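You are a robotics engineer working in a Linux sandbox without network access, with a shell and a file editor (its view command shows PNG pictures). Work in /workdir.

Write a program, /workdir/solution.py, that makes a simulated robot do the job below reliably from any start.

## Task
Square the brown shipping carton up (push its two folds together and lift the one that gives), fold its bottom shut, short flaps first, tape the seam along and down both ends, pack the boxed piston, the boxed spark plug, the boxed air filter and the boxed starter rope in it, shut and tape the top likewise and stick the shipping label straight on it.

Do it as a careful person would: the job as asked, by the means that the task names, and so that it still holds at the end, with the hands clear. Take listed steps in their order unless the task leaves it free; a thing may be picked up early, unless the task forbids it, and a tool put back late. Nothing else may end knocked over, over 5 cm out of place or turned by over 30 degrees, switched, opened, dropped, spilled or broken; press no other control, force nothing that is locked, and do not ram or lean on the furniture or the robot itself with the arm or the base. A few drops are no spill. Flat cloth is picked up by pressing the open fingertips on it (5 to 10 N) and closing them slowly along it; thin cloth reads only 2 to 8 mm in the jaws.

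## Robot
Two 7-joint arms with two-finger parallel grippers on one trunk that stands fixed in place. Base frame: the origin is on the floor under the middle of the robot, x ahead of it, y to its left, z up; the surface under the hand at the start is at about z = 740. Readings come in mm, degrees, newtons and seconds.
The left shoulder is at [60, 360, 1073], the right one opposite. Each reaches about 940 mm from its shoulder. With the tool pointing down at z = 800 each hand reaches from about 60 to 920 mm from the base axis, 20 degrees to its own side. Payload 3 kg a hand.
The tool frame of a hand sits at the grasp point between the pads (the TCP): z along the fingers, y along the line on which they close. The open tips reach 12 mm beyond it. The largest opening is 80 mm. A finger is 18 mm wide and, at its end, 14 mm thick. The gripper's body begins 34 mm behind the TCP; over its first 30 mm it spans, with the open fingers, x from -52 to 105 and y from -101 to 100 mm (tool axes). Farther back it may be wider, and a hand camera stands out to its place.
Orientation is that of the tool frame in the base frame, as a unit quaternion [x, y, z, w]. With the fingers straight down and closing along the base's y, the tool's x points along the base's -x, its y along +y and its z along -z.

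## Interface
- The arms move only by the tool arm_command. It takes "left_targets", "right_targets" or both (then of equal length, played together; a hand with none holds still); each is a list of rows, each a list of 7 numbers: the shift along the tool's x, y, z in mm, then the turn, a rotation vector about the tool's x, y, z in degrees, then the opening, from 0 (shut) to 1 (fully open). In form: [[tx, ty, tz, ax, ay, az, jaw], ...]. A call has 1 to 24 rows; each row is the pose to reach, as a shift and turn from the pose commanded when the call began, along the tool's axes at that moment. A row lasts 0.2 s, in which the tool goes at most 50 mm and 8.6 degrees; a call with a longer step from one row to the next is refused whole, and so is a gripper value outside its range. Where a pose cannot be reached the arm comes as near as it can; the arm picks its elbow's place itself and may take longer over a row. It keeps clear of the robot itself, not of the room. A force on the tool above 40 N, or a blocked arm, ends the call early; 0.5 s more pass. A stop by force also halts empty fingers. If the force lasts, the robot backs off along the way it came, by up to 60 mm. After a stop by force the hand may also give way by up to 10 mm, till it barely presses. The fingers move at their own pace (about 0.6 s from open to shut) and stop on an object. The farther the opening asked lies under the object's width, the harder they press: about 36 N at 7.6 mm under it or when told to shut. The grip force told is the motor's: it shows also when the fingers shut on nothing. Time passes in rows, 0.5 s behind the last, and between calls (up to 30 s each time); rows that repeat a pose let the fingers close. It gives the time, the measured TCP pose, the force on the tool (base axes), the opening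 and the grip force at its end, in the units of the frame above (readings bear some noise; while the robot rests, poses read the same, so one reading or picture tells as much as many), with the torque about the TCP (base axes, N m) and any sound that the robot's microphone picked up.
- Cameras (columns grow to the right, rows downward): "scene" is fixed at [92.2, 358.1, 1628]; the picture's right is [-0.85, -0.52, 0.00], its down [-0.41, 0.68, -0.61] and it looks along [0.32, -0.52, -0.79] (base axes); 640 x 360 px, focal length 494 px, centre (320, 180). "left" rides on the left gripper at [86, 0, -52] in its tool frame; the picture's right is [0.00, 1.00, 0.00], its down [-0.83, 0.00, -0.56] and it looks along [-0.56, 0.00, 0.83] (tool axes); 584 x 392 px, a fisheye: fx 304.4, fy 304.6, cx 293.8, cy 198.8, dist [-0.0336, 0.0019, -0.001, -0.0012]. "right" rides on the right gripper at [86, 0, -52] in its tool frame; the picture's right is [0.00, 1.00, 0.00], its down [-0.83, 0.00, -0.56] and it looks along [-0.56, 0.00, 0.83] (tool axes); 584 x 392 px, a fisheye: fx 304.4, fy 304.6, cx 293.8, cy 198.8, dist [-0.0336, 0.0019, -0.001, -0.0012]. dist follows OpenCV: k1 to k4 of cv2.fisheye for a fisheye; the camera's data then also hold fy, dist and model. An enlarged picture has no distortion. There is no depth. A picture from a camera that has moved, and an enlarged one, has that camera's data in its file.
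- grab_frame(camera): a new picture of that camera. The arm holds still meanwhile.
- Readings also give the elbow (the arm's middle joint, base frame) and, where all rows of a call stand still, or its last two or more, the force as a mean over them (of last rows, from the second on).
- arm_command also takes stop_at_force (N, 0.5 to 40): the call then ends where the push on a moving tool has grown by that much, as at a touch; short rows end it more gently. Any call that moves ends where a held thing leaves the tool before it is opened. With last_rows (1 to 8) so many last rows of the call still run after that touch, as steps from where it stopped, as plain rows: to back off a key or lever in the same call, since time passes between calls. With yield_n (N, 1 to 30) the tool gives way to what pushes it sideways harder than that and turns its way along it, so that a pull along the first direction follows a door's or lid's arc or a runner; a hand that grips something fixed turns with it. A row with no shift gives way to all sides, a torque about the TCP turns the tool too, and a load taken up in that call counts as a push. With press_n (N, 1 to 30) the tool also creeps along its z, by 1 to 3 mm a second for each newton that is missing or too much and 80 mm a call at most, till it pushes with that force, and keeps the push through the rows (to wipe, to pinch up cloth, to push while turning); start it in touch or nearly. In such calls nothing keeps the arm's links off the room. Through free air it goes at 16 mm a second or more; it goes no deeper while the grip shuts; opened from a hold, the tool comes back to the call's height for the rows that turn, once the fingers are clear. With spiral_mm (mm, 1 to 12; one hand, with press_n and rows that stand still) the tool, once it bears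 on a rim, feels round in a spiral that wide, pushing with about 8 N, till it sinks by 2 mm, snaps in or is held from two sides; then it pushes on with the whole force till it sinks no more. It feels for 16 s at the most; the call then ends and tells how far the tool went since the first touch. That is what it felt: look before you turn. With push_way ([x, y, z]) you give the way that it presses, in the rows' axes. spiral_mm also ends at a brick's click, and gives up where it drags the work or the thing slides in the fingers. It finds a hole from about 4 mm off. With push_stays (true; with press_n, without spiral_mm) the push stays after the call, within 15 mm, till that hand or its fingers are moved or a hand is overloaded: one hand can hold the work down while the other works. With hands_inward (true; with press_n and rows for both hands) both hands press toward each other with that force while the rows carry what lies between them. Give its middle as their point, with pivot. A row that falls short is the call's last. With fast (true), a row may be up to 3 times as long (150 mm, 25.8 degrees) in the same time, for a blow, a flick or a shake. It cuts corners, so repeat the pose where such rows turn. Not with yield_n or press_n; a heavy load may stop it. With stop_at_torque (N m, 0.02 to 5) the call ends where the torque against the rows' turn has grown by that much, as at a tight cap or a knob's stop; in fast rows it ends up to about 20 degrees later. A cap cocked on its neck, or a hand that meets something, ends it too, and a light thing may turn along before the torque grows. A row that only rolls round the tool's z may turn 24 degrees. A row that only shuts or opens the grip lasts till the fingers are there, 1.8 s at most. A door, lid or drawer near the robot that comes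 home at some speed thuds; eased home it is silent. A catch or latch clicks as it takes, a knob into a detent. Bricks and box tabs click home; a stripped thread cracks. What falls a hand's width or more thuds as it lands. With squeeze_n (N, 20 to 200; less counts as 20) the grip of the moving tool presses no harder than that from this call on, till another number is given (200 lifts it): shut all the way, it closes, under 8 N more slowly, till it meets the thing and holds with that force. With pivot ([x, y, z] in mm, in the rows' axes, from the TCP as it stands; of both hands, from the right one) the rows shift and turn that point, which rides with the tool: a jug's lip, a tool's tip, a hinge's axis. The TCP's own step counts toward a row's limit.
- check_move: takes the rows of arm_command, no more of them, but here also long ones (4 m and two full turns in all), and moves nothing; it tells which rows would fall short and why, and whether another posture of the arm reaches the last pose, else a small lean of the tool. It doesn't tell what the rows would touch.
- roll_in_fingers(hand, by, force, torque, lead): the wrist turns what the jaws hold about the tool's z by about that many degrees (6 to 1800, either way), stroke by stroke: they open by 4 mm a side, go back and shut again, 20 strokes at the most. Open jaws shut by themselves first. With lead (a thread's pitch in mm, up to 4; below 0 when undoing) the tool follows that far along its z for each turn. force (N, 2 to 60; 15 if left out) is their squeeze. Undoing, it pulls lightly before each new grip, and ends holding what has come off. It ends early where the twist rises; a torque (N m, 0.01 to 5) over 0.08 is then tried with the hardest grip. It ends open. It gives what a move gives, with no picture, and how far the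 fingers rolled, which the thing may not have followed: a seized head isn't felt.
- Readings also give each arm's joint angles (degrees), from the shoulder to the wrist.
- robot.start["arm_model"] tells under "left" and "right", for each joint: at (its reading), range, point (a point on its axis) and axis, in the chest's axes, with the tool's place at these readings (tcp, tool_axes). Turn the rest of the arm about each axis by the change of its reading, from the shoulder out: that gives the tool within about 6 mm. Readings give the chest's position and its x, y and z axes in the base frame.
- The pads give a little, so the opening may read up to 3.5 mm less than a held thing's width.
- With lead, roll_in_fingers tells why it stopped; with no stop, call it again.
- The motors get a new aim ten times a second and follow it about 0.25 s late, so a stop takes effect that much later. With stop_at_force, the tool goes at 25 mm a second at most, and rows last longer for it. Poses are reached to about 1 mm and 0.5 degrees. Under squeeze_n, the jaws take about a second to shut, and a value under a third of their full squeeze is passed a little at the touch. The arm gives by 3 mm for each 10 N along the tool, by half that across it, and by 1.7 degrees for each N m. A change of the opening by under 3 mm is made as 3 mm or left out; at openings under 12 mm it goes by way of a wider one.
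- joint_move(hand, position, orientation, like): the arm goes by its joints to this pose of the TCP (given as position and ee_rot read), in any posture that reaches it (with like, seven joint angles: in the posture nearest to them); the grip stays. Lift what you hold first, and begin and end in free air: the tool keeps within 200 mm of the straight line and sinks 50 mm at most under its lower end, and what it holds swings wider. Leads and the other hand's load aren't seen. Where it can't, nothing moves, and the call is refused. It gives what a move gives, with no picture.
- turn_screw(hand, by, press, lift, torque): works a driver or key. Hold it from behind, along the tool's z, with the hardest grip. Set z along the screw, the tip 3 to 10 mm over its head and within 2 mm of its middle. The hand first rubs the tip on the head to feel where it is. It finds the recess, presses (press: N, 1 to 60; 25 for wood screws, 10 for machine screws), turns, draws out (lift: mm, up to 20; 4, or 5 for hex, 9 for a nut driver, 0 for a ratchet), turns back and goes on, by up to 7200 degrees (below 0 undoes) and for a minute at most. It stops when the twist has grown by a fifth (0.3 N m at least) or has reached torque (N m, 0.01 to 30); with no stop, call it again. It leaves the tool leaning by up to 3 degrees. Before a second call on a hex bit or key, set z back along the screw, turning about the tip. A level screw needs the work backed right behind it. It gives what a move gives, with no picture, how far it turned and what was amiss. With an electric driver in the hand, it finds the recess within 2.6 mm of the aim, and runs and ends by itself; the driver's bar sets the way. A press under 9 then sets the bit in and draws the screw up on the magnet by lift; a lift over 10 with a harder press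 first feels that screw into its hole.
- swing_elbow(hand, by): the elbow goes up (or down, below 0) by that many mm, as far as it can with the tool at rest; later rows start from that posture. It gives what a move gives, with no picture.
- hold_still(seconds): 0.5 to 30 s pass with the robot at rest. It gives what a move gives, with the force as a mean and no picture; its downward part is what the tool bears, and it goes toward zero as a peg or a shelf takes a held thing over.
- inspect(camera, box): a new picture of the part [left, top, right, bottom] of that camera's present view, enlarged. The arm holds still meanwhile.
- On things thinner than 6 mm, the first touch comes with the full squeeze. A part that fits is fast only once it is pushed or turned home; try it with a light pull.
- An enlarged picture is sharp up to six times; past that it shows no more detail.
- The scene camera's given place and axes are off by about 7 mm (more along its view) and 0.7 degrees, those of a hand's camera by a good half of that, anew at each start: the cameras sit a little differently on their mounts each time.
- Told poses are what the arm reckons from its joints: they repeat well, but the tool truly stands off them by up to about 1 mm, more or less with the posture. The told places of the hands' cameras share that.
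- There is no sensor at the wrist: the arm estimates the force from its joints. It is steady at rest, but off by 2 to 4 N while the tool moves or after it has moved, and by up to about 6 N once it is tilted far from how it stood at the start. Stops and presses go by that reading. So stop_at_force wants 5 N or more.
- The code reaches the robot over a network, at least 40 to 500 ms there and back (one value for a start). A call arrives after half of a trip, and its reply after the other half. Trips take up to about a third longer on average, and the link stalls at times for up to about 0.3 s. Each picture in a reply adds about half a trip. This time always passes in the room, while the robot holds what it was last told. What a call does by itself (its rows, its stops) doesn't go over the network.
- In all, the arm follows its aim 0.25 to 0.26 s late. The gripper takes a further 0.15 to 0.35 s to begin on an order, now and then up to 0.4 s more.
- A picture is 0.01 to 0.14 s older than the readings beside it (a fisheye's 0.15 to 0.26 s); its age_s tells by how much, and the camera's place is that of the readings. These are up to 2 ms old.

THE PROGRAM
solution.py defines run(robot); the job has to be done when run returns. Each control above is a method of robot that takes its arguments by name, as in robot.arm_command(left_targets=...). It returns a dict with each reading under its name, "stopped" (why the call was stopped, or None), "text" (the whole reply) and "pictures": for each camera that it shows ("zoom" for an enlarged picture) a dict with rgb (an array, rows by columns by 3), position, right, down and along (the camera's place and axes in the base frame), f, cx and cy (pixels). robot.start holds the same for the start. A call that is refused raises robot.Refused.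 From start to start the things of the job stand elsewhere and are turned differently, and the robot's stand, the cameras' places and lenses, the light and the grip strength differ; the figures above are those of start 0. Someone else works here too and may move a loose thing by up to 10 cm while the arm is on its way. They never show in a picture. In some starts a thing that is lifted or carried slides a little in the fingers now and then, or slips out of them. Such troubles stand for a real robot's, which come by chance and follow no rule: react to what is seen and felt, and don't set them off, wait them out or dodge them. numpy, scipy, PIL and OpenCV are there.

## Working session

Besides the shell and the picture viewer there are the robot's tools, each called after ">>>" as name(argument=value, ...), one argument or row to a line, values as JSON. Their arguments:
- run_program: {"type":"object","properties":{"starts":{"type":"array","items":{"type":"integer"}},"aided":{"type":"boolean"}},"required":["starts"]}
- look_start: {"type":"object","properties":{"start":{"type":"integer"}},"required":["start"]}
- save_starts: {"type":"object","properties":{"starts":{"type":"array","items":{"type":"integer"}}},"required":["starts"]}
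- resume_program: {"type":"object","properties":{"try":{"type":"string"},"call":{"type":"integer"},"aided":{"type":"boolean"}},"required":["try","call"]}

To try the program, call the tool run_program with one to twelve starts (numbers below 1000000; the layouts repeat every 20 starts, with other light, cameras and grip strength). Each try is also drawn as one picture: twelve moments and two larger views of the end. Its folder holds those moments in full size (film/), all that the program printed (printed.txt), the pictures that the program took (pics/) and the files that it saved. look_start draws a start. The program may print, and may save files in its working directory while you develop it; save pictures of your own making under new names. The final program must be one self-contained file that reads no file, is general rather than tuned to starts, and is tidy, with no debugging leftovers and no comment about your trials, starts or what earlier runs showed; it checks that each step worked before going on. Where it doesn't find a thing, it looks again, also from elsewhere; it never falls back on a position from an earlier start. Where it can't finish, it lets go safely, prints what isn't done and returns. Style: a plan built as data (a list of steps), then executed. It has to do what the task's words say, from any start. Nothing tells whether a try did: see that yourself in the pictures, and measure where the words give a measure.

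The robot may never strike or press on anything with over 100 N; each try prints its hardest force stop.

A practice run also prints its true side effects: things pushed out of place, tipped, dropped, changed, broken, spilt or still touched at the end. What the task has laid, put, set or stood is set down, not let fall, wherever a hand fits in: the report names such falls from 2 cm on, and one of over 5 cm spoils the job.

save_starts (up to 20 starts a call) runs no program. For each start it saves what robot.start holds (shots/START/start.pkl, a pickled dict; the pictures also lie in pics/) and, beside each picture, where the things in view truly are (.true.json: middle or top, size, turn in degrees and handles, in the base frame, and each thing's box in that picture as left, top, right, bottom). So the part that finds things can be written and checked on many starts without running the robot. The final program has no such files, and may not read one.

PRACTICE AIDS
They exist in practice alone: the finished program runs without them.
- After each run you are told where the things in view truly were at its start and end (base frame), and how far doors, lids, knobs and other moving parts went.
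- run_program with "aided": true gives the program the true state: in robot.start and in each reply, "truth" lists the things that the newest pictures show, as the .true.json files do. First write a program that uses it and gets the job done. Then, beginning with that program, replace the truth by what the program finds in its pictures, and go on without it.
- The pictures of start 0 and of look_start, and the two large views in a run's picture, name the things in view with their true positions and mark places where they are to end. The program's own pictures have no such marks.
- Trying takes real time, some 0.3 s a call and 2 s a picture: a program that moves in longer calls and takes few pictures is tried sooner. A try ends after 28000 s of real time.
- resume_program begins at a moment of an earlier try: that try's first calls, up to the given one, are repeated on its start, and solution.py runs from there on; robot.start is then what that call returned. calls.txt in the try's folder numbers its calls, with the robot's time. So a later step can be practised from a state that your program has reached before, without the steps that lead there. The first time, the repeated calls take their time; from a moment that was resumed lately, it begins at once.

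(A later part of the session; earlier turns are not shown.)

```bash
cd /workdir; grep -n -A8 "^def straddling" tmp/src_065/skills.py; grep -n -A16 "def hold_shut" tmp/src_065/skills.py; cat tmp/x4.py; cat src/dbg.py; cat dev/ed.py; cat dev/sum; cat src/mk
```

```text
107:def straddling(carton, angle, lift=0, reach=74):
108-    """One finger on each long flap, near its edge, where the flaps stand at this angle."""
109-    apart = WIDTH / 2 - reach * sin(angle - 6) + BOARD * cos(angle)
110-    height = reach * cos(angle) + BOARD * (sin(angle) - 1) + lift
111-    point = carton.top + 75 * carton.along - 3 * cos(angle) * carton.across + height * Z
112-    return pressing(point, heading(carton.yaw - 148), min(80, 2 * apart / cos(32)))
113-
114-
115-def beside_seam(carton, lift):
530:    def hold_shut(self, carton, route):
531-        """Brings the gun to the seam's first end and presses the long flaps down with the left hand."""
532-        hands, near = self.hands, -carton.across
533-        postures = hands.ready('right', route)
534-        hands.go('right', *route[1:3], speed=20)
535-        above, flat, aside = straddling(carton, 35, 25), straddling(carton, 90), beside_seam(carton, 0)
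536-        hands.ready('left', [above.by(200 * near + 60 * Z), above, flat, flat, aside, aside], postures[[2, 2, 2, 4, 4, 5]])
537-        hands.go('left', above, speed=30)
538-        hands.trim('left')
539-        hands.go('left', *[straddling(carton, angle) for angle in (35, *range(42, 91, 6))], speed=4)
540-        hands.go('left', flat.by(-14 * Z), speed=2)
541-        require(-11 < hands.pose('left').p[2] - flat.p[2] < 4, 'the long flaps are not held flat')
542-
543-    def bear(self, pose, normal, force, unloaded):
544-        """Eases the roller onto a face till it bears on it with this force; returns the shift that took."""
545-        hands, arm = self.hands, pose.R @ GUN_GRIP.T @ ROLLER / 1000
546-        compliance, weights = .25 + 18 * np.sum(np.cross(arm, normal) ** 2), vec(1, 18)[:, None]
def strad(carton, angle, lift, reach):
    apart = WIDTH / 2 - reach * sin(angle - 6) + BOARD * cos(angle)
    height = reach * cos(angle) + BOARD * (sin(angle) - 1) + lift
    point = carton.top + 75 * carton.along + height * Z
    return pressing(point, heading(carton.yaw - 148), min(80, 2 * apart / cos(32)))
def rel(job, ref, tag):
    T = job.hands.robot.T; A = np.array([ref.along, ref.across])
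    log('  ', tag, ' '.join(f"{''.join(w[0] for w in n.split()[3:]) or 'fw'}{(A @ (vec(*t['centre']) - ref.top)).round().astype(int).tolist()}" + (f"{t['now']:.0f}" if 'now' in t and 'flap' in n else '') for n, t in T.items() if 'carton' in n and 'centre' in t and 'leaf' not in n and 'top' not in n))
def trial(job, err, inset, stepwise=False):
    hands = job.hands; job.sight = (None, None)
    est = job.berthed(find_folded_carton, ON_FLAPS); T = hands.robot.T = truth(hands.robot.grab_frame(camera='scene')) | hands.robot.T; c, yaw = true_carton(T) or (vec(*T['brown shipping carton']['centre']) + 87 * est.across, 0)
    true = est._replace(c=level(c, est.c[2])); carton = true._replace(c=true.c + err * true.across)
    log(f'TRIAL err {err} inset {inset} est err {(est.c - true.c) @ true.across:.1f}', angles(hands.robot.T).split(']')[-1]); job.park('right')
    above, flat = strad(carton, 35, 25, inset), strad(carton, 90, 0, inset)
    hands.ready('left', [above.by(-200 * carton.across + 60 * Z), above, flat])
    hands.go('left', above, speed=30); hands.trim('left')
    path = [strad(carton, angle, 0, inset) for angle in (35, *range(42, 91, 6))]
    if stepwise:
        for i in range(0, len(path), 4):
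            hands.go('left', *path[i:i + 4], speed=4.5); shot(job, 'left', f'st{i:02d}'); hands.robot.T = truth(hands.robot.grab_frame(camera='scene')) | hands.robot.T
            rel(job, true, f'ROW {i} F{np.array([true.along, true.across, Z]) @ hands.force("left")} w{hands.pose("left").jaw}')
    else:
        try: hands.go('left', *path, speed=4)
        except Trouble: pass
    d = hands.pose('left').p[2] - flat.p[2]; F = hands.force('left')[2]
    if d < 10: hands.go('left', flat.by(-14 * Z), speed=2)
    shot(job, 'left', f'end{NV[0]}'); hands.robot.T = truth(hands.robot.grab_frame(camera='scene')) | hands.robot.T
    rel(job, true, f'RESULT d {d:.1f} F {F:.0f}')
    hands.shift('left', 80 * Z, speed=8); job.withdraw('left')
def run(robot):
    job = start_job(robot)
    try:
        for a in TRIALS: trial(job, *a)
    except Exception: log(traceback.format_exc()[-900:])
TRIALS = [(-4, 74), (4, 74), (-7, 74), (7, 74), (0, 74), (-4, 64), (4, 64), (-7, 64), (7, 64), (0, 64)]


# ================================================================ development only
import sys, pickle, builtins, traceback, time, base64
from PIL import Image
np.set_printoptions(precision=1, suppress=True, linewidth=200)
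_LOG = open('log.txt', 'w')
def log(*a): builtins.print(*a, file=_LOG, flush=True)
def print(*a): builtins.print(*a); log('PRINT', *a)
def truth(rep):
    t = rep.get('truth')
    if isinstance(t, dict): t = t['things']
    return {x['name']: x for x in t or []}
def angles(T):
    c = T.get('brown shipping carton')
    return (f"{c['centre']} {c['yaw']:.0f} {c['tilt']} " if c else '') + ' '.join(sorted(''.join(w[0] for w in n.split()[3:]).rstrip('f') + f"={t['now']:.0f}" for n, t in T.items() if 'now' in t and n.split()[3:] not in (['back', 'wall'],) and (abs(t['now']) > 3.5)))
def true_carton(T):
    g = lambda n, k='centre': vec(*T['brown shipping carton' + n][k]) if 'brown shipping carton' + n in T else None
    pairs = [(g(' left wall'), g(' right wall')), (g(''), g(' back wall'))]
    cs = [(a + b) / 2 for a, b in pairs if a is not None and b is not None]
    t = T.get('brown shipping carton')
    return (np.mean(cs, 0), t['yaw']) if cs and t else None
class Spy:
    def __init__(s, robot):
        s._r = robot; s.start = dict(robot.start); s.Refused = robot.Refused; s.n = 0; s.T = {}; s.where = {}; s.t = 0
        if 'arm_model' not in s.start: s.start['arm_model'] = MODEL['arm_model']; s.start['chest position'] = MODEL['chest position']
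    def __getattr__(s, k):
        f = getattr(s._r, k)
        def call(**kw):
            try: r = f(**kw)
            except s.Refused as e: log('   REFUSED', k, str(e)[:150]); raise
            s.n += 1; s.t = r.get('time', s.t)
            if k == 'grab_frame':
                s.T = truth(r)
                for n, t in s.T.items():
                    if 'centre' in t and (n == 'brown shipping carton' or 'carton' not in n):
                        if n in s.where and 'carton' not in n and np.linalg.norm(s.where[n] - t['centre']) > 12: log('   MOVED', n, s.where[n], t['centre'], t['yaw'], t.get('tilt'))
                        s.where[n] = vec(*t['centre'])
            if k == 'joint_move': log('   jm', kw['hand'], vec(*r[kw['hand'] + '_joint angles']).round())
            for l in r['text'].split('\n'):
                if l and (('heard' in l) or 'leant' in l or 'out of reach' in l): log(f'   > #{s.n}', l[:150])
            if r.get('stopped') and 'as much as' not in r['stopped']: log(f'   STOP #{s.n}', r['stopped'][:160])
            return r
        return call
_move = Hands.move
def move(self, *a, **k):
    try: return _move(self, *a, **k)
    finally:
        f = sys._getframe(1)
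        while f.f_code.co_name in ('go', 'both', 'shift', 'set_jaw', 'move'): f = f.f_back
        s = ''.join(f" | {side[0]} z{self.pose(side).p[2]:.0f} d{self.pose(side).p - self.aim[side].p} F{self.force(side)} w{self.pose(side).jaw}" + (f" g{self.reply[side + '_finger_force']:.0f} T{(self.wrench(side)[1] * 100).round()}" if self.aim[side].jaw == 0 else '') for side in SIDES if self.aim[side].p[2] < HIGH - 5 or self.aim[side].jaw == 0)
        s += ''.join(f" | q{side[0]} {self.joints(side).round().astype(int).tolist()}".replace(', ', ',') for side in SIDES if side in k)
        if s: log(f"  . #{self.robot.n} {f.f_code.co_name}+{f.f_lineno - f.f_code.co_firstlineno}{s}")
Hands.move = move
_fit, FITS = fit, []
def fit(*a):
    f = _fit(*a); FITS.append(f); return f
_view, NV = Eyes.view, [0]
def view(self, side):
    v = _view(self, side); NV[0] += 1; job = JOB[0]
    pickle.dump(dict(pic=v.picture, T=self.robot.T, mount=self.mounts[side], pose=tuple(self.hands.pose(side)), step=STEP[0], carton=job.carton and tuple(job.carton)), open(f'v{NV[0]:02d}.pkl', 'wb'))
    return v
Eyes.view = view
def logged(name):
    f = globals()[name]
    def g(*a):
        t0 = time.process_time(); r = f(*a); T = JOB[0].hands.robot.T; err = ''
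        key = {'find_gun': 'red tape gun', 'find_label': 'shipping label', 'find_box': 'boxed ' + str(a[0])}.get(name)
        if r and key in T:
            c = vec(*T[key]['centre']) + (turn(Z, T[key]['yaw']) @ vec(-37.1, -16.9 * cos(r.lean), 0) if name == 'find_gun' else 0); err = f"err {(r.c - c)[:2]} {wrap(r.yaw - T[key]['yaw'], 90):.1f}"
        if r and isinstance(r, Carton):
            t = true_carton(T); err = (f'err {(r.c - t[0])[:2]} {wrap(r.yaw - t[1], 90):.1f}' if t else '') + f' skew {r.skew:.0f} {vec(*r.flaps).round()} | {angles(T).split("]")[-1]}'
        log(f'   v{NV[0]:02d}', name[5:], *a[:name == 'find_box'], '/'.join(f'{x.edges:.2f},{x.paint:.2f}' for x in FITS).replace('0.', '.'), f'{r.c[:2]} {r.yaw:.1f}' if r else 'NONE', err, f'{time.process_time() - t0:.0f}s'); FITS.clear()
        return r
    globals()[name] = g
for _n in ('find_tube', 'find_carton', 'find_shut_carton', 'find_gun', 'find_box', 'find_label', 'find_leaflet'): logged(_n)
_tp = taped_share
def taped_share(*a): r = _tp(*a); log(f'   v{NV[0]:02d} taped', round(float(r), 2)); return r
def after(name, side):
    f = getattr(Job, name)
    def g(self, *a): r = f(self, *a); shot(self, side, f'{name}{NV[0]}'); T = self.hands.robot.T.get('red tape gun'); p = self.hands.pose('right'); log('   gun in hand', T and ((vec(*T['centre']) - p.p) @ p.R @ GUN_GRIP.T, T['yaw'], T['tilt']), name == 'hold_shut' and [(n[22:], (np.array([self.carton.along, self.carton.across]) @ (vec(*t['centre']) - self.carton.top)).round().tolist()) for n, t in self.hands.robot.T.items() if 'centre' in t and n[22:] in ('left wall', 'right wall', 'front bottom flap')]); return r
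    setattr(Job, name, g)
for _n in ('take_gun', 'hold_shut', 'roll_tape'): after(_n, 'right')
_succeeds = succeeds
def succeeds(job, name, deed):
    def traced(job):
        try: deed(job)
        except Trouble: log('   @', [f'{f.name}' for f in traceback.extract_tb(sys.exc_info()[2])][1:]); raise
    return _succeeds(job, name, traced)
JOB, STEP = [None], ['']
def plain(x):
    if isinstance(x, dict): return {k: plain(v) for k, v in x.items()}
    if isinstance(x, (Thing, Carton, Pose)): return (type(x).__name__, tuple(x))
    return x
def rich(x):
    if isinstance(x, dict): return {k: rich(v) for k, v in x.items()}
    if isinstance(x, tuple): return globals()[x[0]](*x[1])
    return x
def shot(job, side, name):
    rep = job.hands.robot.grab_frame(camera=side); Image.fromarray(rep['pictures'][side]['rgb']).save(name + '.png')
    pickle.dump(dict(pic=rep['pictures'][side], T=truth(rep), mount=job.eyes.mounts.get(side), pose=side in SIDES and tuple(job.hands.pose(side)), carton=tuple(job.carton)), open(f'w_{name}.pkl', 'wb'))
def start_job(robot):
    job = JOB[0] = Job(Spy(robot))
    if STATE:
        st = rich(pickle.loads(base64.b64decode(STATE))); st.pop('rests', 0); job.eyes.mounts = st.pop('mounts'); job.hands.aim = st.pop('aim'); job.__dict__.update(st)
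        for arm in job.hands.arms.values(): arm.obstacles = [job.things['leaflet']]
    return job
def run(robot):
    job = start_job(robot); t0 = time.time()
    for i, step in list(enumerate(PLAN))[FIRST:LAST]:
        STEP[0] = step.name; log(f'== {i} {step.name} [{job.hands.robot.t:.0f}s] #{job.hands.robot.n} real {time.time() - t0:.0f}')
        st = {k: v for k, v in job.__dict__.items() if k not in ('hands', 'eyes', 'sight')}
        pickle.dump((CALL0 + job.hands.robot.n, plain(dict(st, mounts=job.eyes.mounts, aim=job.hands.aim))), open(f's{i:02d}.pkl', 'wb'))
        try: ok = carry_out(job, step)
        except Exception: log(traceback.format_exc()[-900:]); builtins.print('CRASH', step.name); return
        if not ok:
            print('GAVE UP', step.name)
            if step.vital or job.held: return
    log('== end', f'[{job.hands.robot.t:.0f}s] real {time.time() - t0:.0f}'); builtins.print('done')
import os; os.chdir('/workdir')
def sub(path, old, new, n=1):
    s = open(path).read(); assert s.count(old) >= 1, (path, old); assert n is None or s.count(old) == n, (path, old, s.count(old)); open(path, 'w').write(s.replace(old, new))
def between(path, a, b, new):
    s = open(path).read(); i = s.index(a); j = s.index(b, i); open(path, 'w').write(s[:i] + new + s[j:])
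C, V, F, S, P, D, M = 'src/core.py', 'src/view.py', 'src/find.py', 'src/skills.py', 'src/plan.py', 'src/dbg.py', 'dev/mock.py'
#!/bin/bash
# dev/sum NNN : troubles of each start of a run
for d in /workdir/runs/$1_*; do echo "## $(basename $d) $(grep '^==' $d/log.txt | tail -1) grip $(grep -o ' g[0-9]* T' $d/log.txt | sort | uniq -c | sort -rn | head -1 | awk '{print $2}')"
awk '/^== /{s=$2} /PRINT|STOP|REFUSED|leant|out of reach|thud|Traceback|Error/{ if ($0 !~ /held thing left the tool; the commanded pose is now the measured one$/ || (s!=3&&s!=4&&s!=14&&s!=15)) print s": "$0}' $d/log.txt | sed 's/; the commanded pose.*//; s/  */ /g' | cut -c1-${2:-170} | head -${3:-8}; done
#!/usr/bin/env python3
"""src/mk [-f] [try first_step] [-l last_step] [-x extra.py]: builds solution.py (-f: final, without the development part)"""
import sys, os, pickle, base64, glob, py_compile
os.chdir('/workdir'); a = sys.argv[1:]
def opt(flag):
    if flag in a: i = a.index(flag); v = a[i + 1]; del a[i:i + 2]; return v
last, extra = opt('-l'), opt('-x')
s = '\n\n\n'.join(open(f'src/{f}.py').read().strip('\n') for f in ('core', 'view', 'find', 'skills', 'plan')) + '\n'
if '-f' not in a:
    state, first, call = '', 0, 0
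    if a:
        d = glob.glob(f'runs/{a[0]}*')[0]; first = int(a[1]); call, st = pickle.load(open(f'{d}/s{first:02d}.pkl', 'rb')); state = base64.b64encode(pickle.dumps(st)).decode()
        print('resume', os.path.basename(d), call)
    s += '\n' + open('dev/model.py').read() + f'\nSTATE, FIRST, LAST, CALL0 = {state!r}, {first}, {int(last) + 1 if last else None}, {call}\n' + open('src/dbg.py').read()
    if extra: s += '\n' + open(extra).read()
open('solution.py', 'w').write(s); py_compile.compile('solution.py', doraise=True); print('ok', s.count('\n'), 'lines')
```

```bash
cd /workdir; grep -n -B7 -A12 "would meet" runs/089_start618/log.txt | cut -c1-260 | head -60; grep -h "STOP" runs/089_start606/log.txt runs/089_start612/log.txt | grep -v "left the tool" | cut -c1-250
```

```text
261-  . #267 hold_shut+7 | l z1030 d[-0.3 -0.3 -0.8] F[0.4 0.2 0.9] w79.8 | r z1047 d[-0.3  0.5 -0.1] F[-1.2  0.9 -6.1] w21.9 g38 T[-11. -16.   6.] | ql [43,32,13,87,10,41,-39]
262-  . #269 hold_shut+9 | l z963 d[ 1.9 -1.3 23.5] F[ 0.5  1.4 35.5] w15.6 | r z1048 d[-0.7  0.7  0.1] F[-1.   0.5 -6. ] w21.9 g39 T[-19. -13.   2.] | ql [44,36,12,91,12,31,-42]
263-   @ ['tape', 'g', 'hold_shut', 'require']
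264-PRINT Trying to tape the bottom: the long flaps are jammed.
265-  . #270 feel_for_loss+3 | l z963 d[ 1.9 -1.3 23.3] F[ 0.9  0.8 35. ] w15.6 | r z1048 d[0.2 0.  0.4] F[-1.1  1.1 -5.6] w21.9 g39 T[-26.  -7.  13.] | qr [-7,68,58,46,5,115,-110]
266-  . #271 back_off+4 | l z965 d[ 0.6 -1.3 15.6] F[ 2.3  0.  24.9] w36.0 | r z1047 d[ 0.4 -0.2 -0.2] F[-0.9  2.  -6.1] w21.9 g39 T[-28.  -4.  15.] | ql [44,36,12,90,11,33,-42]
267-  . #272 back_off+5 | l z1000 d[-0.4 -0.4 -0.2] F[0.9 0.5 0.1] w36.3 | r z1047 d[ 0.8 -0.4 -0.5] F[-0.8  2.1 -6.2] w21.9 g40 T[-24.   1.  14.] | ql [43,34,12,89,11,38,-40]
268:   > #273 left hand out of reach, approached as far as the arm can: row 3 (row 3: the arm would meet the other arm; short by 16.0 mm and 0.0 degrees)
269-  . #273 withdraw+1 | l z1044 d[0. 0. 0.] F[0.9 0.7 0. ] w36.3 | r z1047 d[ 0.6 -0.3 -0.3] F[-1.3  2.2 -6.1] w21.9 g39 T[-29.   2.  13.] | ql [42,30,13,88,11,42,-39]
270-PRINT A hand is hindered: out of reach.
271-  . #274 feel_for_loss+3 | l z1044 d[-0.1 -0.2 -0.1] F[0.9 0.8 0. ] w36.3 | r z1047 d[ 0.4 -0.1 -0.3] F[-1.3  2.3 -6.1] w21.9 g38 T[-28.   5.  14.] | qr [-7,68,58,46,5,115,-110]
272:   > #275 left hand out of reach, approached as far as the arm can: row 4 (row 4: the arm would meet the other arm; short by 3.0 mm and 0.0 degrees)
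273-  . #275 back_off+4 | l z1046 d[0. 0. 0.] F[ 0.8  0.6 -0.5] w56.1 | r z1048 d[0.2 0.  0. ] F[-1.   1.7 -6. ] w21.9 g39 T[-24.   0.   9.] | ql [42,29,13,89,11,42,-39]
274-PRINT A hand is hindered: out of reach.
275-  . #276 feel_for_loss+3 | l z1046 d[ 0.   0.  -0.1] F[ 0.8  0.7 -0.5] w56.1 | r z1048 d[0.2 0.  0. ] F[-1.1  1.8 -5.9] w21.9 g39 T[-24.   0.   9.] | qr [-7,68,58,46,5,115,-110]
276:   > #277 right hand out of reach, approached as far as the arm can: row 4 (row 4: the arm would meet the other arm; short by 8.0 mm and 0.0 degrees)
277-  . #277 back_off+4 | l z1046 d[0. 0. 0.] F[ 0.8  0.7 -0.5] w56.1 | r z1048 d[0. 0. 0.] F[-1.1  1.9 -6.1] w21.9 g39 T[-21.   1.  11.] | qr [-7,68,58,46,5,115,-110]
278-PRINT A hand is hindered: out of reach.
279-  . #278 feel_for_loss+3 | l z1046 d[0. 0. 0.] F[ 0.8  0.6 -0.5] w56.1 | r z1048 d[0. 0. 0.] F[-1.1  1.9 -5.9] w21.9 g38 T[-26.   0.  11.] | qr [-7,68,58,46,5,115,-110]
280:   > #279 left hand out of reach, approached as far as the arm can: row 4 (row 4: the arm would meet the other arm; short by 5.0 mm and 0.0 degrees)
281-  . #279 back_off+4 | l z1046 d[0. 0. 0.] F[ 0.8  0.7 -0.6] w76.2 | r z1048 d[0. 0. 0.] F[-1.   1.8 -6. ] w21.9 g39 T[-23.  -1.   9.] | ql [42,29,13,89,11,42,-39]
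282-PRINT A hand is hindered: out of reach.
283-PRINT GAVE UP tape the bottom
   STOP #533 stopped in row 1 (right hand): the force on the tool passed its limit at 40 N (the readings are from after the stop); the commanded pose is now the measured one
   STOP #288 stopped in row 1 (left hand): the force on the tool passed its limit at 40 N (the readings are from after the stop); the commanded pose is now the measured one
```

```bash
cd /workdir; cat dev/mock.py; cat dev/mall
```

```text
"""usage: python3 dev/mock.py layouts... ; kinematic dry run of the plan in tmp/plan.py"""
import sys, os, pickle, json, glob, builtins, traceback, time
os.chdir('/workdir/tmp')
for f in ('core', 'view', 'find', 'skills', 'plan'): exec(open(f'/workdir/src/{f}.py').read())
np.set_printoptions(precision=0, suppress=True, linewidth=200)
V = os.environ.get('V')
def log(*a):
    if V: print(*a)
def layout(s):
    T = {}
    for f in glob.glob(f'/workdir/shots/{s}/pics/*.true.json'):
        d = json.load(open(f)); d = d['things'] if isinstance(d, dict) else d
        for t in d: T[t['name']] = t
    extra = json.load(open('/workdir/dev/extra.json')).get(str(s), {})
    T.update(extra); return T
def boxpts(x0, x1, y0, y1, z0, z1, n=(3, 3, 3)): return [(x, y, z) for x in np.linspace(x0, x1, n[0]) for y in np.linspace(y0, y1, n[1]) for z in np.linspace(z0, z1, n[2])]
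BODY = np.array(boxpts(-20, 20, -100, 100, -36, -100, (2, 11, 3)) + boxpts(-52, -28, -16, 16, -46, -82, (2, 2, 2)) + [(x, y, z) for y in (-13, 13) for x, z in ((78, -48), (95, -59), (115, -72), (105, -90))])
def mock_points(jaw): return np.vstack([BODY] + [boxpts(-8.7, 8.7, s * jaw / 2, s * (jaw / 2 + 13.5), 12.4, -20, (2, 2, 2)) for s in (-1, 1)])
class Robot:
    class Refused(Exception): pass
    def __init__(s, n):
        s.start = pickle.load(open(f'/workdir/shots/{n}/start.pkl', 'rb')); s.T = layout(n)
        s.arms = {k: Arm(s.start, k) for k in SIDES}; s.Q = {k: vec(*s.start[k + '_joint angles']) for k in SIDES}
        s.aim = {k: s.pose(k) for k in SIDES}; s.t = 0; s.reset(); s.calls = 0; s.jaw = {k: 80 for k in SIDES}
    def reset(s): s.worst = {'left': 99, 'right': 99, 'apart': 999, 'leaf': 999, 'obj': (999, '')}; s.jm = 0
    def pose(s, k):
        p, R, *_ = s.arms[k].forward(s.Q[k][None]); return Pose(p[0], R[0], 80)
    def reply(s, stopped=None, text='heard: snap'):
        r = dict(stopped=stopped, text=text, time=s.t); s.calls += 1
        for k in SIDES:
            q = s.pose(k); r[k + '_position'] = q.p; r[k + '_ee_rot'] = Rotation.from_matrix(q.R).as_quat(); r[k + '_gripper_width'] = s.jaw[k]
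            r[k + '_wrist_force'] = vec(0, 0, 0); r[k + '_joint angles'] = s.Q[k]; r[k + '_finger_force'] = 0; r[k + '_torque'] = vec(0, 0, 0)
        return r
    def check(s):
        B = {k: s.hands.arms[k].balls(s.Q[k][None])[0] for k in SIDES}
        for k in SIDES:
            s.worst[k] = min(s.worst[k], s.hands.arms[k].comfort(s.Q[k][None], None)[0])
            c = B[k][:, :3]; r = B[k][:, 3]; d = s.leaf.distances(c) - r
            if V == '2' and d.min() < min(0, s.worst['leaf']): print(k, d.argmin(), c[d.argmin()], s.Q[k])
            s.worst['leaf'] = min(s.worst['leaf'], d.min())
            q = s.pose(k); P = q.p + mock_points(s.jaw[k]) @ q.R.T
            for name, box in s.boxes.items():
                if any(w in s.step for w in ((['tape the'] if 'gun' in name else ['label'] if name in ('label', 'feeder') else [name]))): continue
                d = abs((P - box.c) @ box.axes) - box.size / 2; d = np.linalg.norm(np.maximum(d, 0), axis=1) + np.minimum(d.max(1), 0)
                e = abs((c[14:19] - box.c) @ box.axes) - box.size / 2; e = np.linalg.norm(np.maximum(e, 0), axis=1) - r[14:19]
                s.worst['obj'] = min(s.worst['obj'], (min(d.min(), e.min()), k[0] + ':' + name))
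        s.worst['apart'] = min(s.worst['apart'], (cdist(B['left'][:, :3], B['right'][:, :3]) - B['right'][:, 3] - B['left'][:, 3:]).min())
    def arm_command(s, **kw):
        rows = {k: kw[k + '_targets'] for k in SIDES if k + '_targets' in kw}; st = dict(s.aim); n = len(next(iter(rows.values()))); assert n <= 24
        for i in range(n):
            for k, rr in rows.items():
                row = np.array(rr[i]); q = Pose(st[k].p + st[k].R @ row[:3], st[k].R @ Rotation.from_rotvec(row[3:6], degrees=True).as_matrix(), 80)
                g = s.aim[k].gap(q); assert kw.get('fast') or (g[0] <= 50.01 and g[1] <= 8.61), g
                s.aim[k] = q; s.jaw[k] = row[6] * 80 or 22
                for _ in range(3): s.Q[k] = np.clip(s.arms[k].step(s.Q[k][None], q)[0][0], s.arms[k].low, s.arms[k].high)
                if max(s.pose(k).gap(q)) > 2: s.aim[k] = s.pose(k); return s.reply(None, 'out of reach')
            s.check(); s.t += .2
        s.t += .9
        return s.reply('as much as was asked' if 'stop_at_force' in kw else None)
    def joint_move(s, hand, position, orientation, like):
        q = Pose(vec(*position), Rotation.from_quat(orientation).as_matrix(), 80); Q = vec(*like)
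        for _ in range(5): Q = s.arms[hand].step(Q[None], q)[0][0]
        Q0 = s.Q[hand]; keep = dict(s.worst)
        for k in np.linspace(0, 1, 9):
            s.Q[hand] = Q0 + k * (Q - Q0); s.check()
        s.worst.update({k: keep[k] for k in SIDES}); s.worst[hand] = min(s.worst[hand], min(s.hands.arms[hand].room(s.hands.arms[hand].balls((Q0 + k * (Q - Q0))[None]))[0] for k in np.linspace(0, 1, 9)))
        if s.hands.arms[hand].load: LOADED.append(int(abs(Q - Q0).max()))
        s.aim[hand] = q; s.jm += 1; s.t += 3.5; log('    jm', hand, Q); return s.reply()
    def hold_still(s, seconds): s.t += seconds; return s.reply()
NAMES = ['q1','q2','q3','q4','q5','q6','q7','sing','elbz','wall','wristz','mast','other']
def parts(arm, q, other=None):
    Q = q[None]; B = arm.balls(Q); centres, radii = B[..., :3], B[0, :, 3]; elbow, wrist = centres[:, 5:7].mean(1), centres[:, 14:16]
    m = [*np.minimum(np.minimum(Q - arm.low, arm.high - Q)[0], [99, 99, 99, 1.5 * (174 + 11 * min(0, sin(q[4])) * abs(sin(q[2])) - q[3]), 99, 99, 99]), q[5] - 3, (elbow[0, 2] - 1020) / 4, arm.room(B)[0], (wrist[..., 2].min() - 820) / 2, (np.hypot(centres[..., 0], centres[..., 1]) - radii - 60).min() / 3,
         99 if other is None else (cdist(centres[0], other[:, :3]) - radii[:, None] - other[:, 3]).min() / 2]
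    return f'{NAMES[int(np.argmin(m))]}={min(m):.0f}'
_bp = Arm.best_posture
def best_posture(self, path, now, others=None, like=None):
    tr, m = _bp(self, path, now, others, like); others = others or [None] * len(path)
    self.why = 'first pose unreachable' if tr is None else f'{m:.0f}: ' + ' '.join(parts(self, q, o) + ('' if max(Pose(*[a[0] for a in self.forward(q[None])[:2]], 0).gap(p)) < 2 else '(FAR)') for q, o, p in zip(tr, others, path)) + f' q0={tr[0]}'
    if V and m < 8: print('      ', self.why)
    return tr, m
Arm.best_posture = best_posture

ROBOT = [None]; LOADED = []
def thing(name):
    t = ROBOT[0].T[name]
    if name == 'red tape gun': return Thing(vec(*t['centre']) + turn(Z, t['yaw']) @ vec(-37.1, -16.9, 0), t['yaw'], vec(0, 0, 0))
    return Thing(vec(*t['centre']), t['yaw'], vec(*t['size']))
class View:
    picture = None
    def __init__(s, *a): pass
    def from_nearer(s, by): return s
def view(self, side): self.views[side] = View(); return self.views[side]
Eyes.view = view
calibrate = lambda views: np.zeros(3)
find_table_edge = lambda views: ROBOT[0].edge
def find_tube(views, guess, reach):
    if reach > 200: c = ROBOT[0].T['brown shipping carton']; return Carton(level(vec(*c['centre']) + 85 * heading(c['yaw']), TABLE + 5), c['yaw'] % 360, -88)
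    return guess._replace(c=level(guess.c, TABLE + BOARD + 85 * cos(guess.skew)))
def find_carton(views, guess, reach): return guess._replace(flaps=(90, 90, 44, 44)[:len(guess.flaps)])
find_shut_carton = lambda views, guess, reach: guess
find_gun = lambda views, guess, reach: thing('red tape gun')
find_box = lambda name, views, guess, reach: thing('boxed ' + name) if reach > 60 else guess
gapes = lambda view, carton: sys._getframe(1).f_code.co_name != 'turn_upright'
taped_share = shows_inside = lambda *a: 1
find_label = lambda views, guess, reach: guess if guess.c[2] > 830 else thing('shipping label')._replace(size=LABEL)
find_leaflet = lambda views, guess, reach: ROBOT[0].leaf
def require(c, m):
    if not c and 'room' in m: raise Trouble(m)
def check_square(self): self.carton = self.carton._replace(skew=0); self.see_carton(find_tube)
def bear(self, pose, normal, force, unloaded):
    off = -normal * (3 if abs(normal[2]) < .5 else 0)
    self.hands.go('right', pose.by(off)); BEARS.append(1)
    if len(BEARS) == int(os.environ.get('INJ', 0)):
        self.hands.robot.reset(); self.let_go(); w = self.hands.robot.worst; print('   let go', self.held.keys(), {k: np.round(v) if k != 'obj' else v for k, v in w.items()}); raise Trouble('injected')
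    return off
BEARS = []
Job.bear = bear
DRAGS, _dc = [], Job.draw_clear
def draw_clear(self, *a): DRAGS.append(1); _dc(self, *a)
Job.draw_clear = draw_clear
if os.path.exists('/workdir/tmp/plan.py'): exec(open('/workdir/tmp/plan.py').read())
def dry(n):
    BEARS.clear(); robot = ROBOT[0] = Robot(n); robot.edge = robot.T['red tape gun']['centre'][0] - 214; lf = json.load(open(f'/workdir/tmp/leaf{n}.json')); robot.leaf = Thing(vec(*lf[:3]), lf[3], LEAFLET, -27)
    job = Job(robot); robot.hands = job.hands; out = []; t0 = time.process_time()
    g, lab = thing('red tape gun'), thing('shipping label')
    robot.boxes = B = {k: thing('boxed ' + k) for k in BOXES}; B['label'] = lab.part(*PARTS['label'][0]); B['feeder'] = lab.part(*PARTS['label'][1])
    B['gunA'] = g.part(vec(-52, 0, 0), vec(130, 22, 28)); B.update({f'gunB{k}': g.part(HUB, vec(106, 28, 52))._replace(yaw=30 * k) for k in range(6)}); B['gunC'] = g.part(vec(177, -32, 0), vec(24, 24, 52))
    for step in PLAN[int(os.environ.get('A', 0)):int(os.environ.get('B', 99))]:
        robot.reset(); bad = ''; name = robot.step = step.name; c0 = job.carton
        try: step.action(job); (check_square if 'square' in name else step.check)(job)
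        except Trouble as e: bad = ' !!' + str(e) + ' @' + ','.join(f.name for f in traceback.extract_tb(e.__traceback__)[2:]) + ('\n      ' + job.hands.arms[str(e).split()[1]].why if 'posture' in str(e) else '')
        if 'square' in name and not bad: out.append(f'{c0.c[:2]}{c0.yaw:.0f}>{(job.carton.c - 45 * job.carton.along - c0.c)[:2]}{job.carton.yaw:.0f}')
        if LOADED: out.append(f'L{LOADED}'); LOADED.clear()
        if 'upright' in name and not bad: out.append(f'berth{job.berth.c[:2]}')
        if 'pack' in name: B.pop(name[9:]); out += ['DRAG ' + name[9:]] * len(DRAGS); DRAGS.clear()
        short = ''.join(w[:3] for w in name.split() if w not in ('the', 'flap', 'fold', 'carton'))
        w = robot.worst; msg = f"{short}[l{w['left']:.0f} r{w['right']:.0f} a{w['apart']:.0f} f{w['leaf']:.0f} {w['obj'][1]}{w['obj'][0]:.0f} j{robot.jm}]{bad}"
        if V or bad or min(w['left'], w['right']) < 2.5 or w['apart'] < 2 or w['leaf'] < 5 or w['obj'][0] < 6: out.append(msg)
        log(msg)
        if bad: break
    print(n, f'e{robot.edge:.0f} t{robot.t:.0f} c{robot.calls} cpu{time.process_time() - t0:.0f}', *([] if V else out), flush=True)
for n in map(int, sys.argv[1:]): dry(n)
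#!/bin/bash
cd /workdir; export OMP_NUM_THREADS=1 OPENBLAS_NUM_THREADS=1
(python3 dev/mock.py 0 1 2 3 4 5 6 7 8 9 > tmp/m1 2>&1 &  python3 dev/mock.py 10 11 12 13 14 15 16 17 18 19 > tmp/m2 2>&1; wait); cat tmp/m1 tmp/m2 | cut -c1-${1:-260}
```

```bash
cd /workdir; grep -n -B6 -A16 "REFUSED" runs/089_start602/log.txt | cut -c1-230 | head -40; grep -n "jm left" runs/089_start602/log.txt | cut -c1-120 | tail -22
```

```text
140-  . #152 grasp+14 | r z804 d[-0.7 -0.2  0.1] F[-0.6 -1.4 -6.8] w22.0 g34 T[11. 25.  1.] | qr [-128,64,66,156,-119,34,-142]
141-  . #153 grasp+16 | r z1270 d[-0.7 -0.6  0.2] F[-0.9 -2.  -5.9] w22.0 g34 T[13. 34. -1.] | qr [-134,62,135,127,-44,77,-171]
142-   MOVED red tape gun [ 444. -506.  769.] [494.0, -530.0, 1270.0] 1.0 0
143-   gun in hand (array([37. , 17.3, -0.1]), 1.0, 0) False
144-   jm right [-51.  40. 105. 106.  24. 102. -99.]
145-  . #156 hold_shut+4 | r z1047 d[ 0.1  0.2 -0.4] F[-1.2 -0.4 -2. ] w22.0 g34 T[-1.  0.  6.] | qr [-23,57,70,86,4,103,-114]
146:   REFUSED joint_move it found no way there; nothing moved
147-   jm left [  9. -33.   0. 142.   0.  71.   9.]
148:   REFUSED joint_move it found no way there; nothing moved
149-   @ ['tape', 'g', 'hold_shut', 'ready', 'detour', 'require']
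150-PRINT Trying to tape the bottom: the left arm finds no way there.
151-  . #158 feel_for_loss+3 | r z1047 d[ 0.4 -0.1 -0.3] F[-0.8 -0.5 -1.7] w22.0 g34 T[-2. -3.  2.] | qr [-23,57,70,86,4,102,-114]
152-  . #159 back_off+4 | r z1057 d[ 0.6 -0.3 -0.3] F[-1.7 -0.8 -1.8] w22.0 g34 T[-10. -25.  -5.] | qr [-19,58,69,82,4,104,-112]
153-  . #160 back_off+5 | r z1078 d[ 0.7 -0.1  0.6] F[-0.5  0.  -3.3] w22.0 g34 T[ 1.  8. -2.] | qr [-19,57,70,80,6,105,-111]
154-  . #161 put_back+5 | r z1270 d[ 0.2 -0.3 -0.2] F[-0.8  0.7 -2.5] w22.0 g34 T[-5.  3. 10.] | qr [-33,43,84,82,20,116,-101]
155-   jm right [-128.   67.  135.  126.  -49.   82. -167.]
156-  . #163 put_back+7 | r z804 d[ 0.2 -0.2 -0.3] F[ 0.1 -1.5 -3.4] w22.0 g33 T[10. 42. 15.] | qr [-133,74,67,157,-119,43,-148]
157-  . #164 put_back+8 | r z770 d[0. 0. 0.] F[ 0.  -0.4 -2.2] w22.0 g34 T[ 0. 37.  8.] | qr [-130,77,61,154,-127,42,-147]
158-  . #165 put_back+9 | r z770 d[0.1 0.  0.1] F[-0.4 -1.5 -0.3] w45.8 | qr [-130,77,62,154,-126,43,-147]
159-  . #166 put_back+11 | r z804 d[-0.2 -0.8  0. ] F[-0.9 -1.9 -1.3] w45.8 | qr [-132,73,68,157,-118,44,-148]
160-  . #167 put_back+12 | qr [-133,72,122,143,-61,69,-164]
161-   jm right [ 11.  -6.   7. 102.   9. 111.  20.]
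162-  . #169 ready+22 | qr [11,-6,7,102,9,112,20]
163-   v20 shut_carton .11,.97 NONE  0s
164-   v20 shut_carton .11,.97 NONE  0s
8:   jm left [ 14.   3.  10. 120. -24.  84. -37.]
38:   jm left [ 80.  -9. -39. 118.  -6.  69. -44.]
49:   jm left [  2. -33.   6. 142.   4.  71.   6.]
147:   jm left [  9. -33.   0. 142.   0.  71.   9.]
189:   jm left [ 52.  -2.  22. 127.   0.  30.   0.]
236:   jm left [ -5. -34.  12. 142.   7.  72.   3.]
269:   jm left [  2. -33.   6. 142.   4.  71.   6.]
280:   jm left [  26.  -27.   18.  136.    9.   70. -198.]
289:   jm left [  46.   21.   12.   92.   -4.   67. -143.]
298:   jm left [  2. -33.   6. 142.   3.  71.   6.]
309:   jm left [-29. -52.  47. 139.  36.  84. 106.]
318:   jm left [48. 30.  7. 78. -4. 72. 34.]
327:   jm left [  2. -33.   6. 142.   4.  71.   6.]
379:   jm left [  2. -33.   6. 142.   4.  71.   6.]
500:   jm left [-13. -35.  19. 142.  11.  72.  -1.]
527:   jm left [  39.  -17.   -6.  152.  -91.   43. -160.]
540:   jm left [  2. -33.   6. 142.   4.  71.   6.]
```

```bash
cd /workdir; cat src/find.py
```

```text
# ---------------------------------------------------------------- finding things
# A finder takes views, a guess and how far from it to search; it returns the thing, or None if it is not sure.

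def around(guess, reach):
    return [(middle - reach, middle + reach) for middle in guess.c[:2]]


def moved_to(thing, values):
    return thing._replace(c=vec(*values[:2], thing.c[2]), yaw=values[2])


def find_tube(views, guess, reach):
    """The carton before it is stood up: flat, or raised and lying on a long wall."""
    if reach > 60:
        guess = guess._replace(c=densest(views, around(guess, reach + 250), TABLE + 10, (brown, 90)))
    best = max(fit(views, tube_shape, [*guess.c[:2], guess.yaw, skew], [min(reach, 70)] * 2 + [reach / 3, span], brown)
               for skew, span in ((-88, .1), (-45, 23), (0, 22)))
    x, y, yaw, skew = best.values
    return Carton(vec(x, y, TABLE + BOARD + WIDTH / 2 * cos(skew)), yaw, skew) if best.edges > .2 and best.paint > .8 else None


def find_carton(views, guess, reach):
    """The standing carton; the last of the guess' folded flaps may be at any angle."""
    def attempt(middles, spans):
        return fit(views, partial(carton_shape, guess.c[2]), [*guess.c[:2], guess.yaw, 0, *middles], [reach, reach, 4 + reach / 5, 8, *spans], brown, SOFT)

    earlier = guess.flaps[:-1]
    options = [attempt(earlier, [12] * len(earlier))]
    if guess.flaps:
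        options.append(attempt([*earlier, 62], [12] * len(earlier) + [52]))
    best = max(options)
    return moved_to(guess, best.values)._replace(skew=best.values[3], flaps=tuple(best.values[4:])) if best.edges > .2 and best.paint > .7 else None


def find_shut_carton(views, guess, reach):
    best = fit(views, lambda *values: carton_shape(guess.c[2], *values, 90, 90, 90, 90), [*guess.c[:2], guess.yaw, 0], [reach, reach, 4 + reach / 5, 5], brown, SOFT)
    return moved_to(guess, best.values)._replace(skew=best.values[3]) if best.edges > .13 and best.paint > .7 else None


def find_folded_carton(views, guess, reach):
    """The carton with all upper flaps folded, whether the long ones have sprung back or not."""
    return find_carton(views, guess, reach) or find_shut_carton(views, guess, reach)


def find_standing_gun(views, guess, reach):
    """The roll of a tape gun that stands on its edge, turned the way the gun points."""
    region, orange = around(guess, reach + 100), hued(298, .6)
    handle, roll = densest(views, region, TABLE + 30, (hued(354, .2), 40)), densest(views, region, TABLE + 85, (orange, 25))
    solid = showing(views, orange)(roll + grid((-18, 18, 7), (-18, 18, 7), (0, 0, 1))).mean() > .7
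    return Thing(roll, yaw_of(roll - handle), guess.size, 90) if solid and 100 < np.linalg.norm(roll - handle) < 180 else None


def find_gun(views, guess, reach):
    """The tape gun, lying on either side or standing on its edge."""
    hub = densest(views, around(guess, reach + 100), TABLE + 55, (hued(354, .2), 25), (hued(300, .3), 40))
    handle, red, options = grid((-107, 3, 12), (-4, 4, 2), (-16, -16, 1)), showing(views, hued(354, .2)), [guess]
    for lean, offset in ((0, HUB), (180, HUB + 22 * Y)):
        guns = [Thing(hub - turn(Z, yaw) @ (offset * (1, cos(lean), 1)), yaw, guess.size, lean) for yaw in range(-180, 180, 4)]
        options.append(max(guns, key=lambda gun: red(gun.c + handle @ turn(Z, gun.yaw).T).mean()))
    fits = [(fit(views, partial(gun_shape, gun.lean), [*gun.c[:2], gun.yaw], [20, 20, 8]), gun) for gun in options]
    best, gun = max(fits, key=lambda found: found[0].edges)
    return Thing(vec(*best.values[:2], TABLE + 29), best.values[2], guess.size, gun.lean) if best.edges > .4 else find_standing_gun(views, guess, reach)


def find_box(name, views, guess, reach):
    """One of the boxed parts, lying on any of its faces."""
    size, *colour = BOXES[name]
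    if reach < 60:
        options, span = [guess], [reach, reach, 15]
    else:
        middle = densest(views, around(guess, reach), TABLE + 30, (hued(*colour), 14))
        faces = {round(size[order[2]] / 10): size[order] for order in ([1, 2, 0], [0, 2, 1], [0, 1, 2])}
        options, span = [Thing(level(middle, TABLE + sides[2] / 2), 0, sides) for sides in faces.values()], [size.max() / 2 + 8] * 2 + [95]
    fits = [(fit(views, partial(box_shape, box), [*box.c[:2], box.yaw], span, not_wooden), box) for box in options]
    best, box = max(fits, key=lambda found: found[0].edges + .06 * (found[1].size[2] == size[2]))
    return moved_to(box, best.values) if best.edges > .3 and best.paint > .45 else None


def find_label(views, guess, reach):
    """The label; found afresh, it lies on its feeder, which is toward its own y."""
    span = [reach, reach, 15]
    if reach > 60:
        guess, span = guess._replace(c=densest(views, around(guess, reach), guess.c[2], (white, 25), (dark, 35))), [45, 45, 95]
    best = fit(views, partial(box_shape, guess), [*guess.c[:2], guess.yaw], span, white)
    label = moved_to(guess, best.values)
    if reach > 60:
        rim = grid((-45, 45, 9), (64, 78, 3), (0, 0, 1))
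        label = max(label, label._replace(yaw=label.yaw + 180), key=lambda way: showing(views, dark)(way.c + rim @ way.axes.T).mean())
    return label if best.edges > .4 and best.paint > .4 else None


def find_leaflet(views, guess, reach):
    best = fit(views, partial(box_shape, guess), [*guess.c[:2], guess.yaw], [reach / 2, reach, 25], grey)
    return moved_to(guess, best.values) if best.edges > .3 else None


def taped_share(view, start, run, across):
    """Along how much of a run there is a strip that is glossier than the card on both its sides, or of another tint."""
    stations = start + np.linspace(0, 1, 12)[:, None, None] * run
    strip, *beside = (view.at(view.tone, stations + np.linspace(a, b, 5)[:, None] * across).mean(1) for a, b in ((-12, 12), (-56, -40), (40, 56)))
    contrast = np.linalg.norm(np.maximum(strip - np.array(beside), [0, -np.inf, -np.inf]) * [1, 2, 1], axis=-1).min(0)
    return (contrast > .09).mean()


def gapes(view, carton):
    """Whether the view goes down into the shade of an open carton, rather than onto shut flaps."""
    spots = level(carton.c, TABLE + WALL + FLAP) + grid((-105, 105, 15), (-70, 70, 11), (0, 0, 1)) @ turn(Z, carton.yaw).T
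    return showing([view], shaded)(spots).mean() > .5


def shows_inside(view, carton, name):
    """Whether the view shows this box's colour in the open carton."""
    spots = carton.c + grid((-105, 105, 43), (-70, 70, 29), (0, 0, 1)) @ turn(Z, carton.yaw).T
    return showing([view], hued(*BOXES[name][1:]))(spots).mean() > .008


def find_table_edge(views):
    plan = floor_plan((120, 600), (-700, 400), TABLE, 2)
    wood = showing(views, wooden)(plan).mean(1)
    return plan[np.argmax(np.convolve(wood, [1, 1, 2, 3, 0, -3, -2, -1, -1], 'valid')) + 4, 0, 0]


class Eyes:
    """Takes pictures with the hands' cameras."""

    def __init__(self, robot, hands):
        self.robot, self.hands = robot, hands
        self.mounts = {side: np.zeros(3) for side in SIDES}
        self.views = {}

    def view(self, side):
        """What the camera shows from where the hand is."""
        self.robot.hold_still(seconds=.5)
        picture = self.robot.grab_frame(camera=side)['pictures'][side]
        self.views[side] = View(picture, self.mounts[side], self.hands.pose(side).jaw)
        return self.views[side]

    def look(self, side, eye, target, down=X):
        self.hands.ready(side, [looking(eye, target, down)])
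        return self.view(side)

    def scan(self, side):
        """Views of one hand's half of the table; the first two, turned against each other, show how the camera sits."""
        k = 1 if side == 'left' else -1
        middle, wide, outer = vec(500, k * 280, TABLE), vec(560, k * 200, TABLE), vec(660, 170, TABLE) if k > 0 else vec(560, -490, TABLE)
        views = [self.look(side, level(middle, HIGH), middle, heading(yaw)) for yaw in (70, -70)]
        views += [self.look(side, level(wide - 120 * X, 1260), wide), self.look(side, level(outer - 80 * X, HIGH), outer)]
        self.mounts[side] = calibrate(views)
        self.hands.ready(side, [PARKED[side]])
        return [View(view.picture, self.mounts[side]) for view in views]

    def viewpoints(self, side, target, height):
        """Views of the target, one after the other: from above, then from elsewhere."""
        for offset in (vec(-50, 0, 0), vec(-90, 130, 0), vec(-90, -130, 0)):
            try:
                yield self.look(side, at_ease(side, target + offset, height), target)
            except Trouble as trouble:
                print(f'No view from there: {trouble}.')

    def find(self, name, side, finder, guess, reach=30, height=1220):
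        """Looks for a thing where it is expected, then farther afield and from elsewhere."""
        views = []
        for view in self.viewpoints(side, guess.c, height):
            views.append(view)
            thing = finder([view], guess, reach)
            if not thing or abs(thing.c - guess.c)[:2].max() > .9 * reach:
                thing = finder(views[-2:], guess, max(reach, 150)) or thing
            if thing:
                return thing
        raise Trouble(f'the {name} is not to be seen')
```

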